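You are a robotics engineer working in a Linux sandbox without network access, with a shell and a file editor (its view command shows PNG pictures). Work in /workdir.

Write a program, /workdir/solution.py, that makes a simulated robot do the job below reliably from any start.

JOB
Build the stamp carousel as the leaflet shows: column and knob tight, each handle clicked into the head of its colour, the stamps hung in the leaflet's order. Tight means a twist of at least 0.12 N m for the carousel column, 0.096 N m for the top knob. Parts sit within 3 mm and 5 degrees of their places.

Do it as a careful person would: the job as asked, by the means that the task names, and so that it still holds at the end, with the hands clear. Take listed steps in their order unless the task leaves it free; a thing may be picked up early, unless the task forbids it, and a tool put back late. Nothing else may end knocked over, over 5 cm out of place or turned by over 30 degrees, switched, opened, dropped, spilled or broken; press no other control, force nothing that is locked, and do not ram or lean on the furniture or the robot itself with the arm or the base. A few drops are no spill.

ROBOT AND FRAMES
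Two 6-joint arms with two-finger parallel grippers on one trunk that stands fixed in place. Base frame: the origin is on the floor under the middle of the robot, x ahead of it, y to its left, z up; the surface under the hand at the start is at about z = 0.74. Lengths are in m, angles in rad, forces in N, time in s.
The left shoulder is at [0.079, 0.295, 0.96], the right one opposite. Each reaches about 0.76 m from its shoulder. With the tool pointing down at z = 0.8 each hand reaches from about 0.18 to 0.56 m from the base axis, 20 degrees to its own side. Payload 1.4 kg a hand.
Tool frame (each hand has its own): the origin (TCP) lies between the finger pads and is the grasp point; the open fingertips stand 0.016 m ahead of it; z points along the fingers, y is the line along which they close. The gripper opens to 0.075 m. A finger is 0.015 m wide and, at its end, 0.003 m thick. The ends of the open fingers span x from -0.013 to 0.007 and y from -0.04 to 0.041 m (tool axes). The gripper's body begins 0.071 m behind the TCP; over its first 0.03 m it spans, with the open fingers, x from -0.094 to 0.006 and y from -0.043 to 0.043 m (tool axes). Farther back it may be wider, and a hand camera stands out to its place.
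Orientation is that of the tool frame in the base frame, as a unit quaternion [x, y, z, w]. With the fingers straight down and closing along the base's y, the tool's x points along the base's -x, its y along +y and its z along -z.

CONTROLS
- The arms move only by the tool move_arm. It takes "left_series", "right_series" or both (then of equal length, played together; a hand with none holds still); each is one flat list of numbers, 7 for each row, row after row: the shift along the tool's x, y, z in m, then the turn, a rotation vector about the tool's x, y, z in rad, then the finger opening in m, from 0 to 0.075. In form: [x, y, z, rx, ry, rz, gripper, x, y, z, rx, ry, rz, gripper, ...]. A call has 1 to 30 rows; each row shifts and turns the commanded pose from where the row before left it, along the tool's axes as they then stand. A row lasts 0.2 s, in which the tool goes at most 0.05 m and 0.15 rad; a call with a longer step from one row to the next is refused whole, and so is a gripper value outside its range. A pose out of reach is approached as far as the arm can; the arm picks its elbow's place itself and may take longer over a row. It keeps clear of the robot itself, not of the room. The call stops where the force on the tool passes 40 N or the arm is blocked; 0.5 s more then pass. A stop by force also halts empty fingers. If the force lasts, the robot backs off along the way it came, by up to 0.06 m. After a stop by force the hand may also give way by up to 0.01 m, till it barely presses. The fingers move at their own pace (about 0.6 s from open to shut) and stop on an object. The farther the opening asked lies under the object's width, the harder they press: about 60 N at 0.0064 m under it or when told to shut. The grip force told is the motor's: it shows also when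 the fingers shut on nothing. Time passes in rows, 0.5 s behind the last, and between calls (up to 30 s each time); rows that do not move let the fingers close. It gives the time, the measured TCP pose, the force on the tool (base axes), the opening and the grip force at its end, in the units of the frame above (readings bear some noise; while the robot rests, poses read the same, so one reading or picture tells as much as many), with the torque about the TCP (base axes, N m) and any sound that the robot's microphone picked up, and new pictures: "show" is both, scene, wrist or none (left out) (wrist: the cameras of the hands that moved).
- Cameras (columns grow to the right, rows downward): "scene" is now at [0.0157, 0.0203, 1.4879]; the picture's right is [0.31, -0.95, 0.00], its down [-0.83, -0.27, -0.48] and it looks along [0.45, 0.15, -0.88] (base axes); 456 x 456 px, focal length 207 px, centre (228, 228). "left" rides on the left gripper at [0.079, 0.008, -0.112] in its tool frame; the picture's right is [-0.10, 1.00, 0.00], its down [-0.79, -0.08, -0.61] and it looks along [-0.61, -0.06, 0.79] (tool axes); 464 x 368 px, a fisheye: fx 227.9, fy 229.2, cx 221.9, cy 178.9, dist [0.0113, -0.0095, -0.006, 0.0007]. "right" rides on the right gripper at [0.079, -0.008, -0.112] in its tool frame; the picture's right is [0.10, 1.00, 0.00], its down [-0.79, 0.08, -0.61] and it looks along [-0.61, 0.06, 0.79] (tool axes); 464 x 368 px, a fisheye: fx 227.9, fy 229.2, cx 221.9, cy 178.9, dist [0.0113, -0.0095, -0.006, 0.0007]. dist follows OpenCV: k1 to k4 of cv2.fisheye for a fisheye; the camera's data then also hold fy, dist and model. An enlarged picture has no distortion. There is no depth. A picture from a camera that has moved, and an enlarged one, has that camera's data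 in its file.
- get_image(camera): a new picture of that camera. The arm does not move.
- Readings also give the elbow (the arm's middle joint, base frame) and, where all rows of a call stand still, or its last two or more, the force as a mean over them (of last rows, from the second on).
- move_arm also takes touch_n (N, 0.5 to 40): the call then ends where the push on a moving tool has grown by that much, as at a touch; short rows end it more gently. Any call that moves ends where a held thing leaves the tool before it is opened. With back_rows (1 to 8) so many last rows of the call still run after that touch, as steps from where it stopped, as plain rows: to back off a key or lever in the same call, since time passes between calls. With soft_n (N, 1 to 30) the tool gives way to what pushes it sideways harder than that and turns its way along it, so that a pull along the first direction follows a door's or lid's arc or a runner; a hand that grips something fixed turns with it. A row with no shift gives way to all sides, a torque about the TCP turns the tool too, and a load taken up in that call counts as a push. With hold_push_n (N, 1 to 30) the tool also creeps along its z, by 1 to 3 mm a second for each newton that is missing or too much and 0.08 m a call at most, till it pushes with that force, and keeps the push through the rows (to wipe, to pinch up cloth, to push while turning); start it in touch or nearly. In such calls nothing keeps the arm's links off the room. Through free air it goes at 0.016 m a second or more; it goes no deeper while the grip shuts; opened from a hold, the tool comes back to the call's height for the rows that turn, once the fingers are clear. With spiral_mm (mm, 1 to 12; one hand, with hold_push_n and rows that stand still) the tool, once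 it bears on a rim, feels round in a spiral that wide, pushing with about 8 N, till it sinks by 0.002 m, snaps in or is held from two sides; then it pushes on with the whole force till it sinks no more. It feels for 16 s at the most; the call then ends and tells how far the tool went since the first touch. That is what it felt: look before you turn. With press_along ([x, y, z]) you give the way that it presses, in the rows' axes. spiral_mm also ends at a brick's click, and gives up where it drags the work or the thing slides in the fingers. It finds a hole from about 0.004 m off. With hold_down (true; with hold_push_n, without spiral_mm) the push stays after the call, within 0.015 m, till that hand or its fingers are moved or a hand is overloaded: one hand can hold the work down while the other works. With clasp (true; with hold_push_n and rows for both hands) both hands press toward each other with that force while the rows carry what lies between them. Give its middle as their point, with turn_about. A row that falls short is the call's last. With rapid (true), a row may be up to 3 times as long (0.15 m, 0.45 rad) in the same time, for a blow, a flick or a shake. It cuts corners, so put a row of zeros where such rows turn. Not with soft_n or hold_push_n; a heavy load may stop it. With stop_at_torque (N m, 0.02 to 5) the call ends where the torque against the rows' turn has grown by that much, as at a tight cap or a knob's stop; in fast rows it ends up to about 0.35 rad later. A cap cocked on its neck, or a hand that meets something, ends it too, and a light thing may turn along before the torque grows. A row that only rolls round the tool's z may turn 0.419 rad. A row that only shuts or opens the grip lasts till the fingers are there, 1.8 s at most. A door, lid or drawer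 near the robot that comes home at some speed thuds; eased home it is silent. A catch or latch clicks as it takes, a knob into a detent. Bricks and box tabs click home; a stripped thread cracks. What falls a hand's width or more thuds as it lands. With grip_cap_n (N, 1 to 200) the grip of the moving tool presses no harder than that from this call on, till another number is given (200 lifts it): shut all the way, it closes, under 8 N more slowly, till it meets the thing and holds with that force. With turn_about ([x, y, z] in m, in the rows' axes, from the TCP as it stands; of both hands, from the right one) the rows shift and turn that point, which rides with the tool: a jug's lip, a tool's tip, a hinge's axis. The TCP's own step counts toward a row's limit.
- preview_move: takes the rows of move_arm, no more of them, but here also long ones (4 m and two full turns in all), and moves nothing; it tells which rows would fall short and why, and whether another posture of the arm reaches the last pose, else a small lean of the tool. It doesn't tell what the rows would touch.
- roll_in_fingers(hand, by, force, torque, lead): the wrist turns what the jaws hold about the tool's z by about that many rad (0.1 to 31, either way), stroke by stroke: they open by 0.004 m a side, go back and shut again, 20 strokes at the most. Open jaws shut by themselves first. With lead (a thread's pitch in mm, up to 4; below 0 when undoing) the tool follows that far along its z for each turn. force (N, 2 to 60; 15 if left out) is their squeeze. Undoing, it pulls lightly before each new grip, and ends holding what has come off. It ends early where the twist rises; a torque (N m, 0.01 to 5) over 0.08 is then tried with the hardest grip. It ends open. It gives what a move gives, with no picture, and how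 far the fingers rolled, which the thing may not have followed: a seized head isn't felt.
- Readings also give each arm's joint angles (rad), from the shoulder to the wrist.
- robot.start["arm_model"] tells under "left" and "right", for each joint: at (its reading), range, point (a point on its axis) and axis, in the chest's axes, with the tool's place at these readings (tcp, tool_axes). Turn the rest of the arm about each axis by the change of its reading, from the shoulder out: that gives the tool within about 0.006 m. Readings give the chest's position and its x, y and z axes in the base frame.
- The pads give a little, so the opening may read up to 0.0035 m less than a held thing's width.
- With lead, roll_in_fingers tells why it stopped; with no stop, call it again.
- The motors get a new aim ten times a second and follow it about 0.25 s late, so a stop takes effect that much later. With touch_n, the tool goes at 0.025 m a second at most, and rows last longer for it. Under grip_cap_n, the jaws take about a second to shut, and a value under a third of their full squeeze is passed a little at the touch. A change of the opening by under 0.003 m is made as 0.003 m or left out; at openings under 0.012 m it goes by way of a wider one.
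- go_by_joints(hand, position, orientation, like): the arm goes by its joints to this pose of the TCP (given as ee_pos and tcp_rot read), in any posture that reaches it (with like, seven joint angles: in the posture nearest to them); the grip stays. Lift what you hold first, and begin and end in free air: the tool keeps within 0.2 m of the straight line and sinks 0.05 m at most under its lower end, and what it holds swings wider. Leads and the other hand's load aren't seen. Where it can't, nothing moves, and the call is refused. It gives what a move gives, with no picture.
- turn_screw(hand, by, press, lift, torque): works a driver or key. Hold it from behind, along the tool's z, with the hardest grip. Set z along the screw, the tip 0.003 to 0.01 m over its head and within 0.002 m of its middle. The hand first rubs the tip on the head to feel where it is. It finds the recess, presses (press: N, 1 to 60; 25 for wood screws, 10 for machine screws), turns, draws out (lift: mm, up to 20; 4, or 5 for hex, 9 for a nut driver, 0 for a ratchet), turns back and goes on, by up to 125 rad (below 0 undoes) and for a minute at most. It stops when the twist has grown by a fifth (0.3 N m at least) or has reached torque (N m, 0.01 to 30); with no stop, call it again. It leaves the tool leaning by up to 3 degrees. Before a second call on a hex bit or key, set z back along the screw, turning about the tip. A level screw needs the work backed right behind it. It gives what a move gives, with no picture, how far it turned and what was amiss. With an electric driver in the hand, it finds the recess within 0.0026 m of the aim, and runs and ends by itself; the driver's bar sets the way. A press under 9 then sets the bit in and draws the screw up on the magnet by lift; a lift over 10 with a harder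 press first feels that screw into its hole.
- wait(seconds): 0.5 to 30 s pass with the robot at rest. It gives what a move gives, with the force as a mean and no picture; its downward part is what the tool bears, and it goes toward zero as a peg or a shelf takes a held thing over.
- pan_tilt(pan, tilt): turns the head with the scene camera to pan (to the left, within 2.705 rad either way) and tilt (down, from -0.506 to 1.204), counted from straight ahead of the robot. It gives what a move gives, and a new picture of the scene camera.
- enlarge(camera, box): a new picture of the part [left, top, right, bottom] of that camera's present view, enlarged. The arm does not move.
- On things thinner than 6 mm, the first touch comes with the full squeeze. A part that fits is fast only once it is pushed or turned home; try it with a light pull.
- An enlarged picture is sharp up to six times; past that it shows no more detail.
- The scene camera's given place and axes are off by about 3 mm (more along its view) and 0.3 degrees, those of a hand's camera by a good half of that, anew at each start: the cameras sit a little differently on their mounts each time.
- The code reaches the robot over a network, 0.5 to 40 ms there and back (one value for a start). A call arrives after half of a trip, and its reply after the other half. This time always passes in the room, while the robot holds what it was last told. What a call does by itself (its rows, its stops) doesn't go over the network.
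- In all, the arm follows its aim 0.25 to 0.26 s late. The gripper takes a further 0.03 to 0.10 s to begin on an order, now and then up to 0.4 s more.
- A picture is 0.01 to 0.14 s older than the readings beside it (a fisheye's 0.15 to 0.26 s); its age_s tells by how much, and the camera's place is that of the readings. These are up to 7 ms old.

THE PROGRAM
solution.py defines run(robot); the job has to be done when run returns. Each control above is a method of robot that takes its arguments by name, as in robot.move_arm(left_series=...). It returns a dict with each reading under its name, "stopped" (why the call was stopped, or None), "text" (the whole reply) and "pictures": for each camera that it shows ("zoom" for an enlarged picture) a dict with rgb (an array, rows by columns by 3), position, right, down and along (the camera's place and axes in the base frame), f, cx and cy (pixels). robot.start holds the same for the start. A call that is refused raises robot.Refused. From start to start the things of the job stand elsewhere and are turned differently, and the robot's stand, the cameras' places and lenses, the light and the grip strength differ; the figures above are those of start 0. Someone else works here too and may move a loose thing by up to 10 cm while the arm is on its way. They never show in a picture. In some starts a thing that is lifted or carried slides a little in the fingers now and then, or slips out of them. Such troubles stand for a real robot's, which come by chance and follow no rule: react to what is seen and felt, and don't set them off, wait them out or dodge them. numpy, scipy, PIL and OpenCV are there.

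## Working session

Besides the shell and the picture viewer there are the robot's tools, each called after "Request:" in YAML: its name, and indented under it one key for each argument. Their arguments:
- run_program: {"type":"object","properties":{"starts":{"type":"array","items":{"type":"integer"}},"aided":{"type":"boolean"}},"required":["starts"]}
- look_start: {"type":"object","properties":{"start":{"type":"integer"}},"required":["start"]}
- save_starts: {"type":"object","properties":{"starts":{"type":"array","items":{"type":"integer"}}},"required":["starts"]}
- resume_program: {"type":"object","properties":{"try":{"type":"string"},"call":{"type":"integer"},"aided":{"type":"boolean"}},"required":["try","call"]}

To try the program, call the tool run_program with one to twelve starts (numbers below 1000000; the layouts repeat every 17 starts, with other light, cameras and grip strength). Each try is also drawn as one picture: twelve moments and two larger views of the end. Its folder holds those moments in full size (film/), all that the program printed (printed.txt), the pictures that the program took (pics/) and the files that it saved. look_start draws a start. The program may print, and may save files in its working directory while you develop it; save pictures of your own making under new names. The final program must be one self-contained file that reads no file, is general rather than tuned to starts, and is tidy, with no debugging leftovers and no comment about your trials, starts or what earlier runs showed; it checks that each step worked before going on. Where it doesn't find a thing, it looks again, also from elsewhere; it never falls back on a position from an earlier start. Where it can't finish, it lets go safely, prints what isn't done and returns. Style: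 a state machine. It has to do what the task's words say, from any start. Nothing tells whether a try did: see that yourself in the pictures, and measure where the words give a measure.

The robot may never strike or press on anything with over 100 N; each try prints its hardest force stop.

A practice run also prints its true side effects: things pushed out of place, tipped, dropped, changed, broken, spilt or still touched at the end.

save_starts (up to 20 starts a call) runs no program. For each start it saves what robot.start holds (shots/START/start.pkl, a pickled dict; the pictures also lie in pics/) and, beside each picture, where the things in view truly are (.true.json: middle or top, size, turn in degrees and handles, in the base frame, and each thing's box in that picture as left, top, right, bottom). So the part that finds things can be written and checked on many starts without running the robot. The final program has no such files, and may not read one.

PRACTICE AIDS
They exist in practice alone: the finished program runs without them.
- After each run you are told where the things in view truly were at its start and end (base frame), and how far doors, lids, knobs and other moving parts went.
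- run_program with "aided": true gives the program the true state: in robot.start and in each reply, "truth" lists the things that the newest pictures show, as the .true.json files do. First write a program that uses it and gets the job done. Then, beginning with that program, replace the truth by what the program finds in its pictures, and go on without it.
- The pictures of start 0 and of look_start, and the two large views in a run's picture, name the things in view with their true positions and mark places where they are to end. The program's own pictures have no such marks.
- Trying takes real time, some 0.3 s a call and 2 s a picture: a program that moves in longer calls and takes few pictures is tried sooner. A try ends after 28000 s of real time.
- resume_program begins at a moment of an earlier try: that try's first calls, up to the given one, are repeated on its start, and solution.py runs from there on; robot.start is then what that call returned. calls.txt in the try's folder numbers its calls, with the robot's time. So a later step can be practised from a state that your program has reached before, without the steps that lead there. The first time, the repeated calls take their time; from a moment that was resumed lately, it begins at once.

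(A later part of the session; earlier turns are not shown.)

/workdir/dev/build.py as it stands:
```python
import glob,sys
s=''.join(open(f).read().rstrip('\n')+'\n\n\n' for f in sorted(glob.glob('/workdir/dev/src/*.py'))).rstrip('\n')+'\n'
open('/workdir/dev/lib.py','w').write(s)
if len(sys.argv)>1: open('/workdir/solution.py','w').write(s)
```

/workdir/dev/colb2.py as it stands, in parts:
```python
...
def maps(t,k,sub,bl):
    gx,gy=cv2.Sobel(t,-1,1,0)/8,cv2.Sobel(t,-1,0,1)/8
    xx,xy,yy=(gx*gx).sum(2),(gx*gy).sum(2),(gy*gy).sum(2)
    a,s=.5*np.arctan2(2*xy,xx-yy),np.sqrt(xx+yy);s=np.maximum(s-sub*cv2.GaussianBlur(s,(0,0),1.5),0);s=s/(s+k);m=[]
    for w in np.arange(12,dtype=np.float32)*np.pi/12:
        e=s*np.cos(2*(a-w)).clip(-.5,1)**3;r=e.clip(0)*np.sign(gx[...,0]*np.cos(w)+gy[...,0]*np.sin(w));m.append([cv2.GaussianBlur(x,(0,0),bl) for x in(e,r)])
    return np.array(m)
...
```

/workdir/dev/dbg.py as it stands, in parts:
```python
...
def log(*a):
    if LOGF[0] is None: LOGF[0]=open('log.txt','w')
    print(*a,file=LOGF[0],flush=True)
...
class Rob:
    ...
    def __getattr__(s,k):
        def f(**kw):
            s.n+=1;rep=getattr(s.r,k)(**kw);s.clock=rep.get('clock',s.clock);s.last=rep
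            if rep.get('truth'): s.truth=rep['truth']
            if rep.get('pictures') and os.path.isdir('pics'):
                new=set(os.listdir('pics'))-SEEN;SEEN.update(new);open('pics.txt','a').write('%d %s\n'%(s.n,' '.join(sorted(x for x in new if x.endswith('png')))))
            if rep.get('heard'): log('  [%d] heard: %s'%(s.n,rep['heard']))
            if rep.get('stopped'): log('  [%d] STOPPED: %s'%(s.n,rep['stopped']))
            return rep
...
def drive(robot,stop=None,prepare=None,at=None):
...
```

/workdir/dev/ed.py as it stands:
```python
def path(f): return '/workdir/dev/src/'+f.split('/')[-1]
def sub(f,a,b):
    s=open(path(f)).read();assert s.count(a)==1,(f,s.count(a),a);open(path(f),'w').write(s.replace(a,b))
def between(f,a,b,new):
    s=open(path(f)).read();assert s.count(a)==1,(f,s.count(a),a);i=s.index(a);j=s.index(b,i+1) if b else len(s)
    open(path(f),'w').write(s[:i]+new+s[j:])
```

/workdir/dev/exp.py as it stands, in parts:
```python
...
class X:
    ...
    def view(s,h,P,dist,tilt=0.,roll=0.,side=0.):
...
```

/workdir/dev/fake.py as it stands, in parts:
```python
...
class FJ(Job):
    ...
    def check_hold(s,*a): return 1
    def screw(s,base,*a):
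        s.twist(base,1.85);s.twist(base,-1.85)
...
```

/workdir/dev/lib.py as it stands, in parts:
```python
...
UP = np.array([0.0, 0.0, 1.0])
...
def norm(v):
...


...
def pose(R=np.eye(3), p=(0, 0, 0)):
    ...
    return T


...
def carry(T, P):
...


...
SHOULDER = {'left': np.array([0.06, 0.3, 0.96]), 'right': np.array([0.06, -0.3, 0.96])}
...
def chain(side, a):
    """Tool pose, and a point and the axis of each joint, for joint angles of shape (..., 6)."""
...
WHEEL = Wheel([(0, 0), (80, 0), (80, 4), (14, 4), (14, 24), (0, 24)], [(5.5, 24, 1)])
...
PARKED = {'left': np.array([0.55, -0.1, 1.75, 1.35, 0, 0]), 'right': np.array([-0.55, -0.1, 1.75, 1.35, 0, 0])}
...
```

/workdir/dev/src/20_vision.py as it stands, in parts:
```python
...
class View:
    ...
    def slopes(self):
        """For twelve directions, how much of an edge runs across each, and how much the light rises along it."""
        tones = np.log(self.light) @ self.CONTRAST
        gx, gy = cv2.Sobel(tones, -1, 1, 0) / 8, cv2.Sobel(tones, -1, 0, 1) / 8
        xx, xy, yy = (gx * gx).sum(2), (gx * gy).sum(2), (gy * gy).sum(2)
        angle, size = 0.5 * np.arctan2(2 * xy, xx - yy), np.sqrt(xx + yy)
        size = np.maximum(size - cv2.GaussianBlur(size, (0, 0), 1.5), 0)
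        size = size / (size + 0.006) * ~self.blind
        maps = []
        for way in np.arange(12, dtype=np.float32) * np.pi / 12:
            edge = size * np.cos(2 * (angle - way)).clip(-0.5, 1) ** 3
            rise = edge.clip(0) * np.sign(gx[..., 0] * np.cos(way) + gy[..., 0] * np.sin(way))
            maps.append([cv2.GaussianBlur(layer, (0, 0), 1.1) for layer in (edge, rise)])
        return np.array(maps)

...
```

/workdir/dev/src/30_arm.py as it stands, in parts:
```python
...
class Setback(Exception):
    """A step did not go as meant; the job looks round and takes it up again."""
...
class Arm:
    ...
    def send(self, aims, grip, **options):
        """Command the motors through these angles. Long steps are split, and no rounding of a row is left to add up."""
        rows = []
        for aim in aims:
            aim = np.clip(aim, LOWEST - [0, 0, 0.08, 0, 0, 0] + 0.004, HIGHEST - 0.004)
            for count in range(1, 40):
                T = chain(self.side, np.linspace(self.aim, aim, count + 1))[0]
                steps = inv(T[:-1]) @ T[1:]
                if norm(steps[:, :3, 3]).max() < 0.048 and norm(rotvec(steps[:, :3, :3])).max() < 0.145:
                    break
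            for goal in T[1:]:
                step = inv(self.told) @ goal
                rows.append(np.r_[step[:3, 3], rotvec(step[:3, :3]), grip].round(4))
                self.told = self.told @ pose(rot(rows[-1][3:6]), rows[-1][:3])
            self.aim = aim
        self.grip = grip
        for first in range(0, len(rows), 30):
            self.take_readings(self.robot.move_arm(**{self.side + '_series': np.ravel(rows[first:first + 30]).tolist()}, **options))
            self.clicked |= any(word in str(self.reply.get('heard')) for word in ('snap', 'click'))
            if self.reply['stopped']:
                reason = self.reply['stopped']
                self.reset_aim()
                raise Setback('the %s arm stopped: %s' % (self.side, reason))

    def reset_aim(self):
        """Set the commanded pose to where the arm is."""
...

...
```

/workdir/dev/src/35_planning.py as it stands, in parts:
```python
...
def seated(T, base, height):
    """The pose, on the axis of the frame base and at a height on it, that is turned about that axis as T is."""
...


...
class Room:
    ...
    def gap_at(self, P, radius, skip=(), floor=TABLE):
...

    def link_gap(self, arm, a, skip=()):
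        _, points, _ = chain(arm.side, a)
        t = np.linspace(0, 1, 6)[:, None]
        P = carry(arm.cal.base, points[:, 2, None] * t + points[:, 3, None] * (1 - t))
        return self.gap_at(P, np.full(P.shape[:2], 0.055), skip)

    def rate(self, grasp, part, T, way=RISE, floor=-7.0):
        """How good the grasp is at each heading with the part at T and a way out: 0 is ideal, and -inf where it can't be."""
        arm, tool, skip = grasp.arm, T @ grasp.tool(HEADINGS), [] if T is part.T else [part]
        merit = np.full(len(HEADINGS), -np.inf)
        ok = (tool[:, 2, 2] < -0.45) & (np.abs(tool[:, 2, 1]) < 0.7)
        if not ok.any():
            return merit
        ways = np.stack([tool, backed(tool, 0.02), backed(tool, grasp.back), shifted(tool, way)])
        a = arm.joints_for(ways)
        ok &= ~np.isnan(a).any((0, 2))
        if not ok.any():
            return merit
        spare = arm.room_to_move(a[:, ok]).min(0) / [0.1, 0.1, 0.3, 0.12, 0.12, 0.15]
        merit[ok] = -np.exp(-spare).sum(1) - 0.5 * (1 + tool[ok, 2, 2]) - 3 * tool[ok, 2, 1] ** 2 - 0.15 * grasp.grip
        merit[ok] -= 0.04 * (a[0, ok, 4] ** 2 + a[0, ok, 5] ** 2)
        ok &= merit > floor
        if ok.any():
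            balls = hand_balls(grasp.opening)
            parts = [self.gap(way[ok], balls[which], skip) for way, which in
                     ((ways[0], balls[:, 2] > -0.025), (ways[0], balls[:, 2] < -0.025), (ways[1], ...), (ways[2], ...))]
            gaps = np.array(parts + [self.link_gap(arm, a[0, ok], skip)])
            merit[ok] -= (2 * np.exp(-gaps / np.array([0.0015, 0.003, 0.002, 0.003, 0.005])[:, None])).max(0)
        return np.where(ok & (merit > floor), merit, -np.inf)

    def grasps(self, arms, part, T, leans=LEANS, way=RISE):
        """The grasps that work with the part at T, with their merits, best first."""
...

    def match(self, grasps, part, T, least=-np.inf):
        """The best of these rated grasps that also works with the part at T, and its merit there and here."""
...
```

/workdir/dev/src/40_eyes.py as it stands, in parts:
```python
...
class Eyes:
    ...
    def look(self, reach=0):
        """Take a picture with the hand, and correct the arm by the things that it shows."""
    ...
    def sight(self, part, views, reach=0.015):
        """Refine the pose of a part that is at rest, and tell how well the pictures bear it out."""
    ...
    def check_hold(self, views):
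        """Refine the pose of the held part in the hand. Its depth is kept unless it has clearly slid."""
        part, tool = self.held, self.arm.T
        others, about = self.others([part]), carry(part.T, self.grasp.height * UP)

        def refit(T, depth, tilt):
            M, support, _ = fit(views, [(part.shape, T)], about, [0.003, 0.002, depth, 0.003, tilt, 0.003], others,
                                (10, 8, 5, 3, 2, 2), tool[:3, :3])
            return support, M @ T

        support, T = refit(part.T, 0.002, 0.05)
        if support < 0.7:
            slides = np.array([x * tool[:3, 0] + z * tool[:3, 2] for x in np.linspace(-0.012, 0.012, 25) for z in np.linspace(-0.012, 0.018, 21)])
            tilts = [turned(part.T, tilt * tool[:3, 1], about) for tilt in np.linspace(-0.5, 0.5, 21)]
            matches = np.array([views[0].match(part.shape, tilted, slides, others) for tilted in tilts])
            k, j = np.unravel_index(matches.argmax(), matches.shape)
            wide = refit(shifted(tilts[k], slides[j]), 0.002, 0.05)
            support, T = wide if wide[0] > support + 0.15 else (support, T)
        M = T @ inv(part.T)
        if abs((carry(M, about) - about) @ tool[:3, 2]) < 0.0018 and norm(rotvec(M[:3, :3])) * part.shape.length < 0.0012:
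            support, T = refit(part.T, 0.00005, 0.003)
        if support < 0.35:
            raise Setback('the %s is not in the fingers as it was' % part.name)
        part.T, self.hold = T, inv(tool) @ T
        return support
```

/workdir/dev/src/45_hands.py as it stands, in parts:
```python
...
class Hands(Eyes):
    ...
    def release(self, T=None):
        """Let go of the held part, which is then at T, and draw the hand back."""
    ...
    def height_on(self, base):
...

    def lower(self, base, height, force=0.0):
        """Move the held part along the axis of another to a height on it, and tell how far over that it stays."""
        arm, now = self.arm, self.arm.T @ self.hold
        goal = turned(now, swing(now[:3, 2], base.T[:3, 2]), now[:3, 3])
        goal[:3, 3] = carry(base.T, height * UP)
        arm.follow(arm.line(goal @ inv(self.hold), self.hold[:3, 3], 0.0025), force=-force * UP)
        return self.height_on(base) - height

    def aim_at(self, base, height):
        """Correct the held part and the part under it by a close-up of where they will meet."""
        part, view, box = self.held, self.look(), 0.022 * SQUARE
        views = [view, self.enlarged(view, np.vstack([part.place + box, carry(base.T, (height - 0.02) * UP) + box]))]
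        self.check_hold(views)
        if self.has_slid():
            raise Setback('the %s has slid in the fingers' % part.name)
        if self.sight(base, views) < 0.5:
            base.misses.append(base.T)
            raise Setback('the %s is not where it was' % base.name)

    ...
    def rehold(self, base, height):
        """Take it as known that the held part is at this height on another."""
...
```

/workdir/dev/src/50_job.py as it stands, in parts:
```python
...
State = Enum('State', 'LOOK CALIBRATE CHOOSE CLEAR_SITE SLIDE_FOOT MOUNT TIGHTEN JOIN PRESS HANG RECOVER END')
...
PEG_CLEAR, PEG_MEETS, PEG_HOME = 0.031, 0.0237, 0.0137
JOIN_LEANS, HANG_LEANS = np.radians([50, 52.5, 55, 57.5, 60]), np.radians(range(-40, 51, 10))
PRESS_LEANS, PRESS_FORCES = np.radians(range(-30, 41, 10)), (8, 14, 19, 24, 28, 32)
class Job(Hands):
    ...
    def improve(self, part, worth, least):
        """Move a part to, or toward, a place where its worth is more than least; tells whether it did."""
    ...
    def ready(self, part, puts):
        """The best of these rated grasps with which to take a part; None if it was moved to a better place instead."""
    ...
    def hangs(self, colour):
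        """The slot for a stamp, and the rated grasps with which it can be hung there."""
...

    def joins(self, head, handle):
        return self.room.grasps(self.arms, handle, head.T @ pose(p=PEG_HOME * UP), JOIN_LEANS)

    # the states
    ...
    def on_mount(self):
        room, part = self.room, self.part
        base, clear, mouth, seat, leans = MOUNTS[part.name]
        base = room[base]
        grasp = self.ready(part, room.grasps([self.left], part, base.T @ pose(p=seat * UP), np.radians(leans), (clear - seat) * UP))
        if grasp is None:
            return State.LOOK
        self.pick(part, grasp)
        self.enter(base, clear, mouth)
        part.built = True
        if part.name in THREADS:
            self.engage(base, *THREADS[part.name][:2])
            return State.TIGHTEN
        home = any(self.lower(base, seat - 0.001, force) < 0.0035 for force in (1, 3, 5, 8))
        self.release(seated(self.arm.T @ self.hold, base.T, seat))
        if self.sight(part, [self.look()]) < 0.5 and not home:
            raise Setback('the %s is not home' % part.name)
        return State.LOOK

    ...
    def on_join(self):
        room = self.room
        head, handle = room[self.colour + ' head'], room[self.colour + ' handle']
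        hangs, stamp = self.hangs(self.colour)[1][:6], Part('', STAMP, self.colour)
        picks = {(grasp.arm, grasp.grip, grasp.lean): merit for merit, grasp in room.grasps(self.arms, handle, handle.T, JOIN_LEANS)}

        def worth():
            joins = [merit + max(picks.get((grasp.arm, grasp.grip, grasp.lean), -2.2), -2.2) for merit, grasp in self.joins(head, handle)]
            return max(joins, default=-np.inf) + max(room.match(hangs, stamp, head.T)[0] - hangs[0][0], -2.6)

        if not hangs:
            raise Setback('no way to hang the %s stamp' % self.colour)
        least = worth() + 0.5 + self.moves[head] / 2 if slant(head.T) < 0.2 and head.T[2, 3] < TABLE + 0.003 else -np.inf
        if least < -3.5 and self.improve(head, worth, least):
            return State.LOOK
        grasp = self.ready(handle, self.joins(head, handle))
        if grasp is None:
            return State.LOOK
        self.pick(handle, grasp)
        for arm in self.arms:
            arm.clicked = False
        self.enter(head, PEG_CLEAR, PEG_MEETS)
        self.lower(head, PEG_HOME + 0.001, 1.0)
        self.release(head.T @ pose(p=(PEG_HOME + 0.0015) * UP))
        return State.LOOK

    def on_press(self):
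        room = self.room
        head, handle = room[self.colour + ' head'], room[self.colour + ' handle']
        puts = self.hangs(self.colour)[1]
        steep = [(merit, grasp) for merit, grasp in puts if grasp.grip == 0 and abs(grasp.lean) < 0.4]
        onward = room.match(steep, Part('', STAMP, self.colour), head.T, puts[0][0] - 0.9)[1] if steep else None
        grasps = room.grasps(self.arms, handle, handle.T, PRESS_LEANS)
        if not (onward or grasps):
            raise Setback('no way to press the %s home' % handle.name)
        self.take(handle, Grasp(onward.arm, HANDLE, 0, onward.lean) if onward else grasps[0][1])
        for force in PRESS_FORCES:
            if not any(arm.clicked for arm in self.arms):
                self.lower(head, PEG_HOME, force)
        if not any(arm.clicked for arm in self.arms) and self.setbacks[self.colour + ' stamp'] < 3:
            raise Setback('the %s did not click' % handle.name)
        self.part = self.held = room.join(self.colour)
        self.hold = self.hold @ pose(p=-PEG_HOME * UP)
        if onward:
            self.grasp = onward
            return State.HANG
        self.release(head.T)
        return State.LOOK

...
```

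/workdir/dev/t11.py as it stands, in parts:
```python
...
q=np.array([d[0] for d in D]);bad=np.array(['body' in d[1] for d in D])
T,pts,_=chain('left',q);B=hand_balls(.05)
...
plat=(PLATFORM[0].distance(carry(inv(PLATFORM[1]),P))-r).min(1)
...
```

```bash
cd /workdir/dev; cat >> t11.py <<'EOF'
print('----')
cam=(T@[.088,0,-.124,1])[:,:3]
t=np.linspace(0,1,6)[:,None]
up2=norm(pts[:,1,None]+t*(pts[:,2,None]-pts[:,1,None])-cam[:,None]).min(1)
sh=norm(cam-(SHOULDER['left']-[0,0,.03]))
for i in np.where(bad&(plat>-.005))[0]: print(cam[i],'plat %.3f up %.3f sh %.3f'%(plat[i],up2[i],sh[i]),q[i])
ok=~bad&(plat>.01)
print(ok.sum(),np.percentile(up2[ok],[0,1,5,25,50]),np.percentile(sh[ok],[0,1,5,25,50]),np.percentile(cam[ok,0],[0,1,5,25,50]))
qq=np.array([-0.25,-0.40,2.56,0.55,-0.29,-0.03]);Tq,pq,_=chain('left',qq);c=carry(Tq,[.088,0,-.124]);print(c,norm(c-pq[1]),norm(c-(SHOULDER['left']-[0,0,.03])))
qq=PARKED['left'];Tq,pq,_=chain('left',qq);c=carry(Tq,[.088,0,-.124]);print(c,norm(c-pq[1]))
EOF
python3 t11.py | sed -n '/----/,$p'
```

```text
----
[0.079 0.327 1.017] plat 0.062 up 0.034 sh 0.093 [-0.972 -0.66   2.606  1.081  0.937  0.04 ]
[0.08  0.27  1.031] plat 0.058 up 0.053 sh 0.107 [ 0.042 -0.668  2.455  1.024 -0.512  0.085]
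[0.107 0.249 0.945] plat 0.015 up 0.058 sh 0.071 [-0.131 -0.574  2.644  0.834  0.563  0.643]
[0.089 0.296 0.998] plat 0.029 up 0.034 sh 0.074 [ 0.621 -0.501  2.573  0.934 -0.617 -0.043]
[0.15  0.252 0.9  ] plat 0.002 up 0.102 sh 0.106 [-0.418 -0.471  2.783  0.094 -0.245 -0.024]
[0.089 0.299 0.941] plat 0.038 up 0.021 sh 0.031 [ 0.032 -0.794  2.746  0.655 -0.333 -0.098]
[0.112 0.246 1.051] plat -0.004 up 0.077 sh 0.143 [ 0.873 -0.437  2.803  1.153 -0.752  0.497]
[0.129 0.271 0.966] plat 0.058 up 0.060 sh 0.083 [-0.97  -0.775  2.662  0.503  0.375 -0.21 ]
[0.076 0.242 1.023] plat 0.064 up 0.060 sh 0.111 [-0.579 -0.33   2.33   1.462  0.796  0.864]
[0.12  0.212 0.927] plat 0.023 up 0.098 sh 0.106 [-0.249 -0.125  2.728  0.191 -0.556  0.443]
[0.165 0.241 0.919] plat 0.006 up 0.109 sh 0.121 [-0.816 -0.561  2.714  0.275 -0.387 -0.438]
[0.135 0.336 1.005] plat 0.006 up 0.055 sh 0.112 [ 0.712  0.199  2.404  1.043 -0.753 -0.07 ]
[0.14  0.244 0.929] plat -0.003 up 0.085 sh 0.098 [-0.997 -0.084  2.595  0.37   0.56  -0.128]
[0.142 0.296 0.969] plat 0.024 up 0.068 sh 0.091 [ 0.583 -0.073  2.588  0.597 -0.744  0.204]
[0.134 0.3   0.904] plat 0.004 up 0.080 sh 0.078 [ 0.501 -0.247  2.765  0.266 -0.198  0.214]
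[0.083 0.228 0.931] plat 0.005 up 0.068 sh 0.076 [-0.599 -0.639  2.781  0.377 -0.266  0.282]
[0.11  0.185 0.924] plat 0.025 up 0.112 sh 0.126 [-0.853 -0.487  2.72   0.051 -0.43   0.169]
[0.126 0.274 0.936] plat 0.033 up 0.056 sh 0.071 [-0.586 -0.353  2.644  0.513  0.784  0.161]
[0.106 0.272 0.972] plat 0.037 up 0.048 sh 0.068 [ 0.501 -0.775  2.678  0.724 -0.309  0.268]
608 [0.059 0.077 0.098 0.151 0.194] [0.094 0.112 0.134 0.196 0.24 ] [0.048 0.087 0.123 0.184 0.243]
[0.138 0.271 0.957] 0.06340332311819839 0.08734615730794867
[0.169 0.367 1.129] 0.20104388248642766
```

```bash
cd /workdir/dev; cat > /tmp/e.py <<'EOF'
import sys; sys.path.insert(0,'/workdir/dev')
from ed import *
sub('45_hands.py',"        if self.sight(base, views) < 0.5:\n            base.misses","        if part.shape is not WHEEL and self.sight(base, views) < 0.5:\n            base.misses")
sub('45_hands.py','''"""Correct the held part and the part under it by a close-up of where they will meet."""''','''"""Correct the held part and the part under it, unless the wheel hides that, by a close-up of where they will meet."""''')
sub('50_job.py',"""        self.release(seated(self.arm.T @ self.hold, base.T, seat))
        if self.sight(part, [self.look()]) < 0.5 and not home:""","""        if self.lower(base, seat - 0.006) < 0.0025:
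            part.built, self.aloft = False, True
            raise Setback('the %s meets no seat' % part.name)
        self.rehold(base, seat if home else self.height_on(base))
        self.release(seated(self.arm.T @ self.hold, base.T, seat))
        if self.sight(part, [self.look()]) < 0.5 and not home:""")
sub('50_job.py',"        self.rehold(base, seat if home else self.height_on(base))\n","")
sub('40_eyes.py',"np.array([views[0].match(part.shape, tilted, slides, others) for tilted in tilts])","np.array([sum(view.match(part.shape, tilted, slides, others) for view in views) for tilted in tilts])")
sub('50_job.py',"""            return max(joins, default=-np.inf) + max(room.match(hangs, stamp, head.T)[0] - hangs[0][0], -2.6)
""","""            merit = max(joins, default=-np.inf) + max(room.match(hangs, stamp, head.T)[0] - hangs[0][0], -2.6)
            return merit + min(max((press for press, _ in self.fits(head, handle, PRESS_LEANS)), default=-np.inf) + 1.5, 0)
""")
sub('50_job.py',"""    def joins(self, head, handle):
        return self.room.grasps(self.arms, handle, head.T @ pose(p=PEG_HOME * UP), JOIN_LEANS)
""","""    def fits(self, head, handle, leans):
        \"\"\"The rated grasps of a handle that stands in its head.\"\"\"
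        return self.room.grasps(self.arms, handle, head.T @ pose(p=PEG_HOME * UP), leans)
""")
sub('50_job.py',"""            joins = [merit + max(picks.get((grasp.arm, grasp.grip, grasp.lean), -2.2), -2.2) for merit, grasp in self.joins(head, handle)]
""","""            joins = [merit + max(picks.get((grasp.arm, grasp.grip, grasp.lean), -2.2), -2.2)
                     for merit, grasp in self.fits(head, handle, JOIN_LEANS)]
""")
sub('50_job.py',"self.ready(handle, self.joins(head, handle))","self.ready(handle, self.fits(head, handle, JOIN_LEANS))")
sub('50_job.py',"""        if not (onward or grasps):
            raise Setback('no way to press the %s home' % handle.name)
""","""        if not (onward or grasps):
            if self.improve(handle, lambda: 0.0, -np.inf):
                return State.LOOK
            raise Setback('no way to press the %s home' % handle.name)
""")
sub('30_arm.py',"""            if self.reply['stopped']:
                reason = self.reply['stopped']
                self.reset_aim()
""","""            reason = self.reply['stopped'] or 'out of reach' in self.reply['text'] and 'a pose is out of reach'
            if reason:
                self.reset_aim()
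""")
between('35_planning.py',"    def link_gap(","    def rate(",'''    def link_gap(self, arm, a, skip=()):
        """The least gap between the forearm and the things, or between the hand's camera and the shoulder."""
        T, points, _ = chain(arm.side, a)
        t = np.linspace(0, 1, 6)[:, None]
        P = carry(arm.cal.base, points[:, 2, None] * t + points[:, 3, None] * (1 - t))
        own = norm((T @ [0.088, 0, -0.124, 1])[:, :3] - SHOULDER[arm.side] + 0.03 * UP) - 0.115
        return np.minimum(self.gap_at(P, np.full(P.shape[:2], 0.055), skip), own)

''')
s=open('/workdir/dev/dbg.py').read()
if 'REACH' not in s:
    s=s.replace("""            if rep.get('stopped'):""","""            if 'out of reach' in rep.get('text',''): log('  [%d] STOPPED REACH: %s'%(s.n,rep['text'][:300]))
            if rep.get('stopped'):""")
    open('/workdir/dev/dbg.py','w').write(s)
EOF
python3 /tmp/e.py; python3 build.py; python3 chk.py; cat > ../solution.py <<'EOF'
import sys
sys.path.insert(0,'/workdir/dev')
from dbg import *
def run(robot):
    drive(robot, stop=lambda J: sum(J.setbacks.values())>=9)
EOF
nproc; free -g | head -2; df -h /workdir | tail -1
(for s in "0 1 2" "3 4 5" "6 7 8" "9 10 11" "12 13" "14 15 16"; do timeout 560 python3 fake.py $s > /workdir/tmp/fake_${s%% *}.txt 2>&1 & done; wait); cat /workdir/tmp/fake_{0,3,6,9,12,14}.txt | grep -v '^   ' | cut -c1-150
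```

```text
attrs never set set()
longest line 146 lines 2174
2
               total        used        free      shared  buff/cache   available
Mem:               3           0           3           0           0           3
/dev/vda        252G  3.3G   78G   5% /
Setback: the column meets no thread
Setback: the column meets no thread
Not done: column, wheel, collar, knob, red stamp, orange stamp, yellow stamp, green stamp, blue stamp, purple stamp
## 0 34s site None n 4 worst -0.7 
Setback: the column meets no thread
Setback: the column meets no thread
Not done: column, wheel, collar, knob, red stamp, orange stamp, yellow stamp, green stamp, blue stamp, purple stamp
## 1 84s site None n 7 worst -1.9 
Setback: the column meets no thread
Setback: the column meets no thread
Not done: column, wheel, collar, knob, red stamp, orange stamp, yellow stamp, green stamp, blue stamp, purple stamp
## 2 38s site None n 6 worst -1.8 
Setback: the column meets no thread
Setback: the column meets no thread
Not done: column, wheel, collar, knob, red stamp, orange stamp, yellow stamp, green stamp, blue stamp, purple stamp
## 3 94s site None n 6 worst -1.4 
Setback: the column meets no thread
Setback: the column meets no thread
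Not done: column, wheel, collar, knob, red stamp, orange stamp, yellow stamp, green stamp, blue stamp, purple stamp
## 4 50s site None n 4 worst -0.9 
Setback: the column meets no thread
Setback: the column meets no thread
Not done: column, wheel, collar, knob, red stamp, orange stamp, yellow stamp, green stamp, blue stamp, purple stamp
## 5 19s site None n 4 worst -1.0 
Setback: the column meets no thread
Setback: the column meets no thread
Not done: column, wheel, collar, knob, red stamp, orange stamp, yellow stamp, green stamp, blue stamp, purple stamp
## 6 65s site None n 6 worst -1.4 
Setback: the column meets no thread
Setback: the column meets no thread
Not done: column, wheel, collar, knob, red stamp, orange stamp, yellow stamp, green stamp, blue stamp, purple stamp
## 7 47s site None n 5 worst -1.5 
Setback: the column meets no thread
Setback: the column meets no thread
Not done: column, wheel, collar, knob, red stamp, orange stamp, yellow stamp, green stamp, blue stamp, purple stamp
## 8 87s site None n 9 worst -1.3 
Setback: the column meets no thread
Setback: the column meets no thread
Not done: column, wheel, collar, knob, red stamp, orange stamp, yellow stamp, green stamp, blue stamp, purple stamp
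## 9 88s site None n 6 worst -1.0 
Setback: the column meets no thread
Setback: the column meets no thread
Not done: column, wheel, collar, knob, red stamp, orange stamp, yellow stamp, green stamp, blue stamp, purple stamp
## 10 72s site None n 6 worst -0.9 
Setback: the column meets no thread
Setback: the column meets no thread
Not done: column, wheel, collar, knob, red stamp, orange stamp, yellow stamp, green stamp, blue stamp, purple stamp
## 11 41s site None n 7 worst -0.9 
Setback: the column meets no thread
Setback: the column meets no thread
Not done: column, wheel, collar, knob, red stamp, orange stamp, yellow stamp, green stamp, blue stamp, purple stamp
## 12 90s site None n 7 worst -1.0 
Setback: the column meets no thread
Setback: the column meets no thread
Not done: column, wheel, collar, knob, red stamp, orange stamp, yellow stamp, green stamp, blue stamp, purple stamp
## 13 12s site None n 4 worst -1.0 
Setback: the column meets no thread
Setback: the column meets no thread
Not done: column, wheel, collar, knob, red stamp, orange stamp, yellow stamp, green stamp, blue stamp, purple stamp
## 14 37s site None n 4 worst -1.4 
Setback: the column meets no thread
Setback: the column meets no thread
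Not done: column, wheel, collar, knob, red stamp, orange stamp, yellow stamp, green stamp, blue stamp, purple stamp
## 15 22s site None n 4 worst -0.9 
Setback: the column meets no thread
Setback: the column meets no thread
Not done: column, wheel, collar, knob, red stamp, orange stamp, yellow stamp, green stamp, blue stamp, purple stamp
## 16 50s site None n 5 worst -1.0 
```

```bash
cd /workdir/dev; cat > /tmp/e.py <<'EOF'
import sys; sys.path.insert(0,'/workdir/dev')
from ed import *
sub('20_vision.py',"""        maps = []
        for way in np.arange(12, dtype=np.float32) * np.pi / 12:
""","""        maps = np.empty((12, 2, *size.shape), np.float32)
        for layers, way in zip(maps, np.arange(12, dtype=np.float32) * np.pi / 12):
""")
sub('20_vision.py',"""            maps.append([cv2.GaussianBlur(layer, (0, 0), 1.1) for layer in (edge, rise)])
        return np.array(maps)""","""            layers[:] = [cv2.GaussianBlur(layer, (0, 0), 1.1) for layer in (edge, rise)]
        return maps""")
s=open('/workdir/dev/fake.py').read()
if 'def lower' not in s:
    s=s.replace("    def screw(s","""    def lower(s,base,h,f=0.):
        rest={'column':.027,'wheel':.095,'collar':.119,'knob':.1383}.get(s.held.name,0)
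        if s.held.name=='knob' and f==1.: rest=0
        return super().lower(base,max(h,rest),f)+max(h,rest)-h
    def screw(s""")
    open('/workdir/dev/fake.py','w').write(s)
EOF
python3 /tmp/e.py; python3 build.py; cat t4.py | head -30; /usr/bin/time -v python3 t4.py 3 2>&1 | egrep 'Maximum res|Elapsed|User' ; (for s in "8 7" "2 10"; do timeout 500 python3 fake.py $s > /workdir/tmp/fake_${s%% *}.txt 2>&1 & done; wait); cat /workdir/tmp/fake_{8,2}.txt | cut -c1-900
```

```text
from lib import *; from ds import load
import sys,time,pickle
for s in map(int,sys.argv[1:]):
    L=load(s);t=time.time();plan=Plan([View(p) for p in L if p['tag'] in('wide','map','leaflet')]);R=Room();t1=time.time()-t
    old=dict(pickle.load(open('/workdir/tmp/map_%d.pkl'%s,'rb')));M=[];bad=[]
    for part in R.parts.values():
        holes=[R['block'].T@pose(p=(x,y,.006)) for x,y,_,_ in BLOCK.marks] if part.shape is HANDLE else []
        m,part.T=plan.find(part,R.items([part]),holes);M.append(m);plan.claim(*part.item)
        d=norm(part.place-carry(old[part.name],part.shape.bulb))+.03*norm(part.T[:3,2]-old[part.name][:3,2])
        if d>.002: bad.append((part.name,round(d*1e3,1)))
    t2=time.time()-t
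    F=[plan.find(p,R.items())[0] for p in R.loose()]
    print(s,'%.1f %.1fs'%(t1,t2),' '.join('%2d'%(100*m) for m in M),'| false',' '.join('%2d'%(100*m) for m in F),bad,flush=True)
The stamp carousel is built.
## 8 136s site [0.41 0.19 0.  ] n 27 worst -1.3 
   oH[L0 -5 -0.2 -0.2]>30,29 rh[L0 -80 -0.1 -0.3]>34,-13 gh[R1 -85 -0.6 -0.3]>30,13 knob[L0 0 -0.1 -0.1]>30,36 foot[L0 15 -1.3]drag10 column[L1 120 -0.6 -0.6]>28,-13 column[R1 60 -0.9 -0.5]>30,21 column[L0 0 -0.2 -0.2]IN wheel[L0 0 -0.4 -0.2]IN collar[L0 0 -0.5 -0.2]IN knob[L0 0 -0.2 -0.3]IN rh[R0 58 -0.3 -0.3]IN rh[L0 20 -0.2 -0.2]HANG oh[R0 60 -1.0 -0.4]IN oh[L0 20 -0.3 -0.2]HANG yh[R0 85 -0.1 -0.1]>35,-12 yh[L0 60 -0.5 -0.3]IN yh[L0 20 -0.5 -0.2]HANG gH[R0 50 -0.5 -0.4]>53,6 gh[L0 60 -0.3 -0.3]IN gh[L0 20 -0.2 -0.2]HANG bh[R1 60 -0.6 -0.4]IN bh[R0 40 -0.3 bS[R0 40 -0.3 -0.3]HANG ph[R0 115 -0.6 -0.4]>33,-12 ph[R0 50 -0.3 -0.4]IN ph[L0 10 -0.1 -0.2]HANG
The stamp carousel is built.
## 7 147s site [0.43 0.26 0.  ] n 27 worst -2.3 
   rH[L0 0 -0.1 -0.1]>37,13 foot[L0 10 -1.0]drag9 column[L1 60 -1.5 -0.7]>37,35 column[L0 0 -0.2 -0.2]IN wheel[L0 10 -0.5 -0.1]IN collar[L0 10 -1.0 -0.1]IN knob[L0 0 -0.1 -0.5]IN rh[R0 -75 -0.1 -0.3]>41,2 rh[R0 60 -0.3 -0.3]IN rh[L0 20 -0.1 -0.2]HANG oh[R1 60 -0.8 -0.6]IN oh[L0 20 -0.4 -0.2]HANG yH[L0 40 -0.3 -0.3]>56,16 yh[L0 130 -0.3 -0.3]>37,-0 yh[R0 58 -0.3 -0.3]IN yh[L0 20 -0.2 -0.2]HANG gH[R0 5 -0.1 -0.1]>41,-6 gh[L0 90 -0.4 -0.1]>35,47 gh[L0 60 -0.3 -0.3]IN gh[L0 20 -0.2 -0.2]HANG bH[R1 55 -1.3 -0.8]>45,12 bh[R0 -85 -0.1 -0.2]>42,-14 bh[R0 50 -0.3 -0.2]IN bh[L0 10 -0.1 -0.2]HANG ph[R3 -70 -2.3 -0.6]>42,-14 ph[R0 50 -0.3 -0.2]IN ph[L0 20 -0.1 -0.2]HANG
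The stamp carousel is built.
## 2 137s site [0.39 0.32 0.  ] n 29 worst -1.8 
   gh[L0 -75 -0.2 -0.3]>39,-12 foot[L0 15 -1.3]drag26 column[L2 -95 -1.8 -0.4]>46,23 column[L1 -55 -0.8 -0.5]>39,14 column[L0 0 -0.3 -0.2]IN wheel[L1 10 -0.4 -0.2]IN collar[L0 10 -0.9 -0.1]IN knob[L0 35 -0.2 -0.2]>42,15 knob[L0 0 -0.1 -0.4]IN rh[R0 60 -0.7 -0.3]IN rh[L0 20 -0.1 -0.2]HANG oH[R0 20 -0.3 -0.4]>42,9 oh[R1 60 -0.8 -0.5]IN oh[L0 10 -0.1 -0.2]HANG yH[R0 30 -0.3 -0.4]>41,14 yh[R0 -40 -0.4 -0.3]>42,7 yh[L0 50 -0.4 -0.3]IN yh[L0 0 -0.2 -0.2]HANG gh[R0 50 -0.3 -0.3]IN gh[R0 10 -0.1 gS[R0 50 -0.4 -0.8]HANG bH[L0 40 -0.3 -0.4]>41,14 bh[R1 125 -1.8 -0.5]>41,-26 bh[R0 50 -0.4 -0.2]IN bh[L0 0 -0.2 -0.2]HANG ph[R0 95 -0.2 -0.3]>43,-17 ph[R0 50 -0.3 -0.2]IN ph[R0 40 -0.2 pS[L0 30 -0.3 -0.3]HANG
The stamp carousel is built.
## 10 87s site [0.43 0.28 0.  ] n 24 worst -2.3 
   knob[L0 -10 -0.1 -0.0]>32,40 column[L1 95 -0.4 -0.6]>26,-1 foot[L0 10 -0.9]drag9 column[L1 -50 -0.8 -0.5]>32,8 column[L0 0 -0.2 -0.2]IN wheel[L0 10 -0.5 -0.1]IN collar[L0 0 -0.6 -0.3]IN knob[L0 0 -0.1 -0.4]IN rh[L1 75 -0.6 -0.3]>32,34 rh[L0 50 -0.3 -0.2]IN rh[L0 20 -0.4 -0.2]HANG oh[R0 125 -0.3 -0.3]>33,8 oh[L0 58 -0.5 -0.3]IN oh[R0 10 -0.1 oS[L0 30 -0.3 -0.3]HANG yh[R3 -90 -2.3 -0.6]>34,-14 yh[R0 50 -0.3 -0.2]IN yh[L0 10 -0.3 -0.2]HANG gh[L0 60 -0.3 -0.3]IN gh[L0 20 -0.2 -0.2]HANG bh[R0 50 -0.4 -0.3]IN bh[L0 0 -0.3 -0.2]HANG ph[R0 50 -1.0 -0.2]IN ph[L0 20 -0.1 -0.2]HANG
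```

```bash
cd /workdir/dev; python3 - <<'EOF'
import sys,resource,time
sys.argv=['t4.py','3']
t=time.time()
exec(open('t4.py').read())
print(resource.getrusage(resource.RUSAGE_SELF).ru_maxrss/1e3,'MB',time.time()-t)
EOF
free -m; swapon -s; ulimit -a | grep -i mem
```

```text
3 0.3 15.9s 81 81 98 78 95 101 91 95 90 89 74 79 74 73 79 63 102 94 35 | false 16  0  0  0  0  0  0  0  0  0  0  0  0  0 35 30 []
326.624 MB 23.552586317062378
               total        used        free      shared  buff/cache   available
Mem:            3984         360        3430          13         426        3624
Swap:              0           0           0
max locked memory           (kbytes, -l) 8192
max memory size             (kbytes, -m) unlimited
virtual memory              (kbytes, -v) unlimitedbash: swapon: command not found
```

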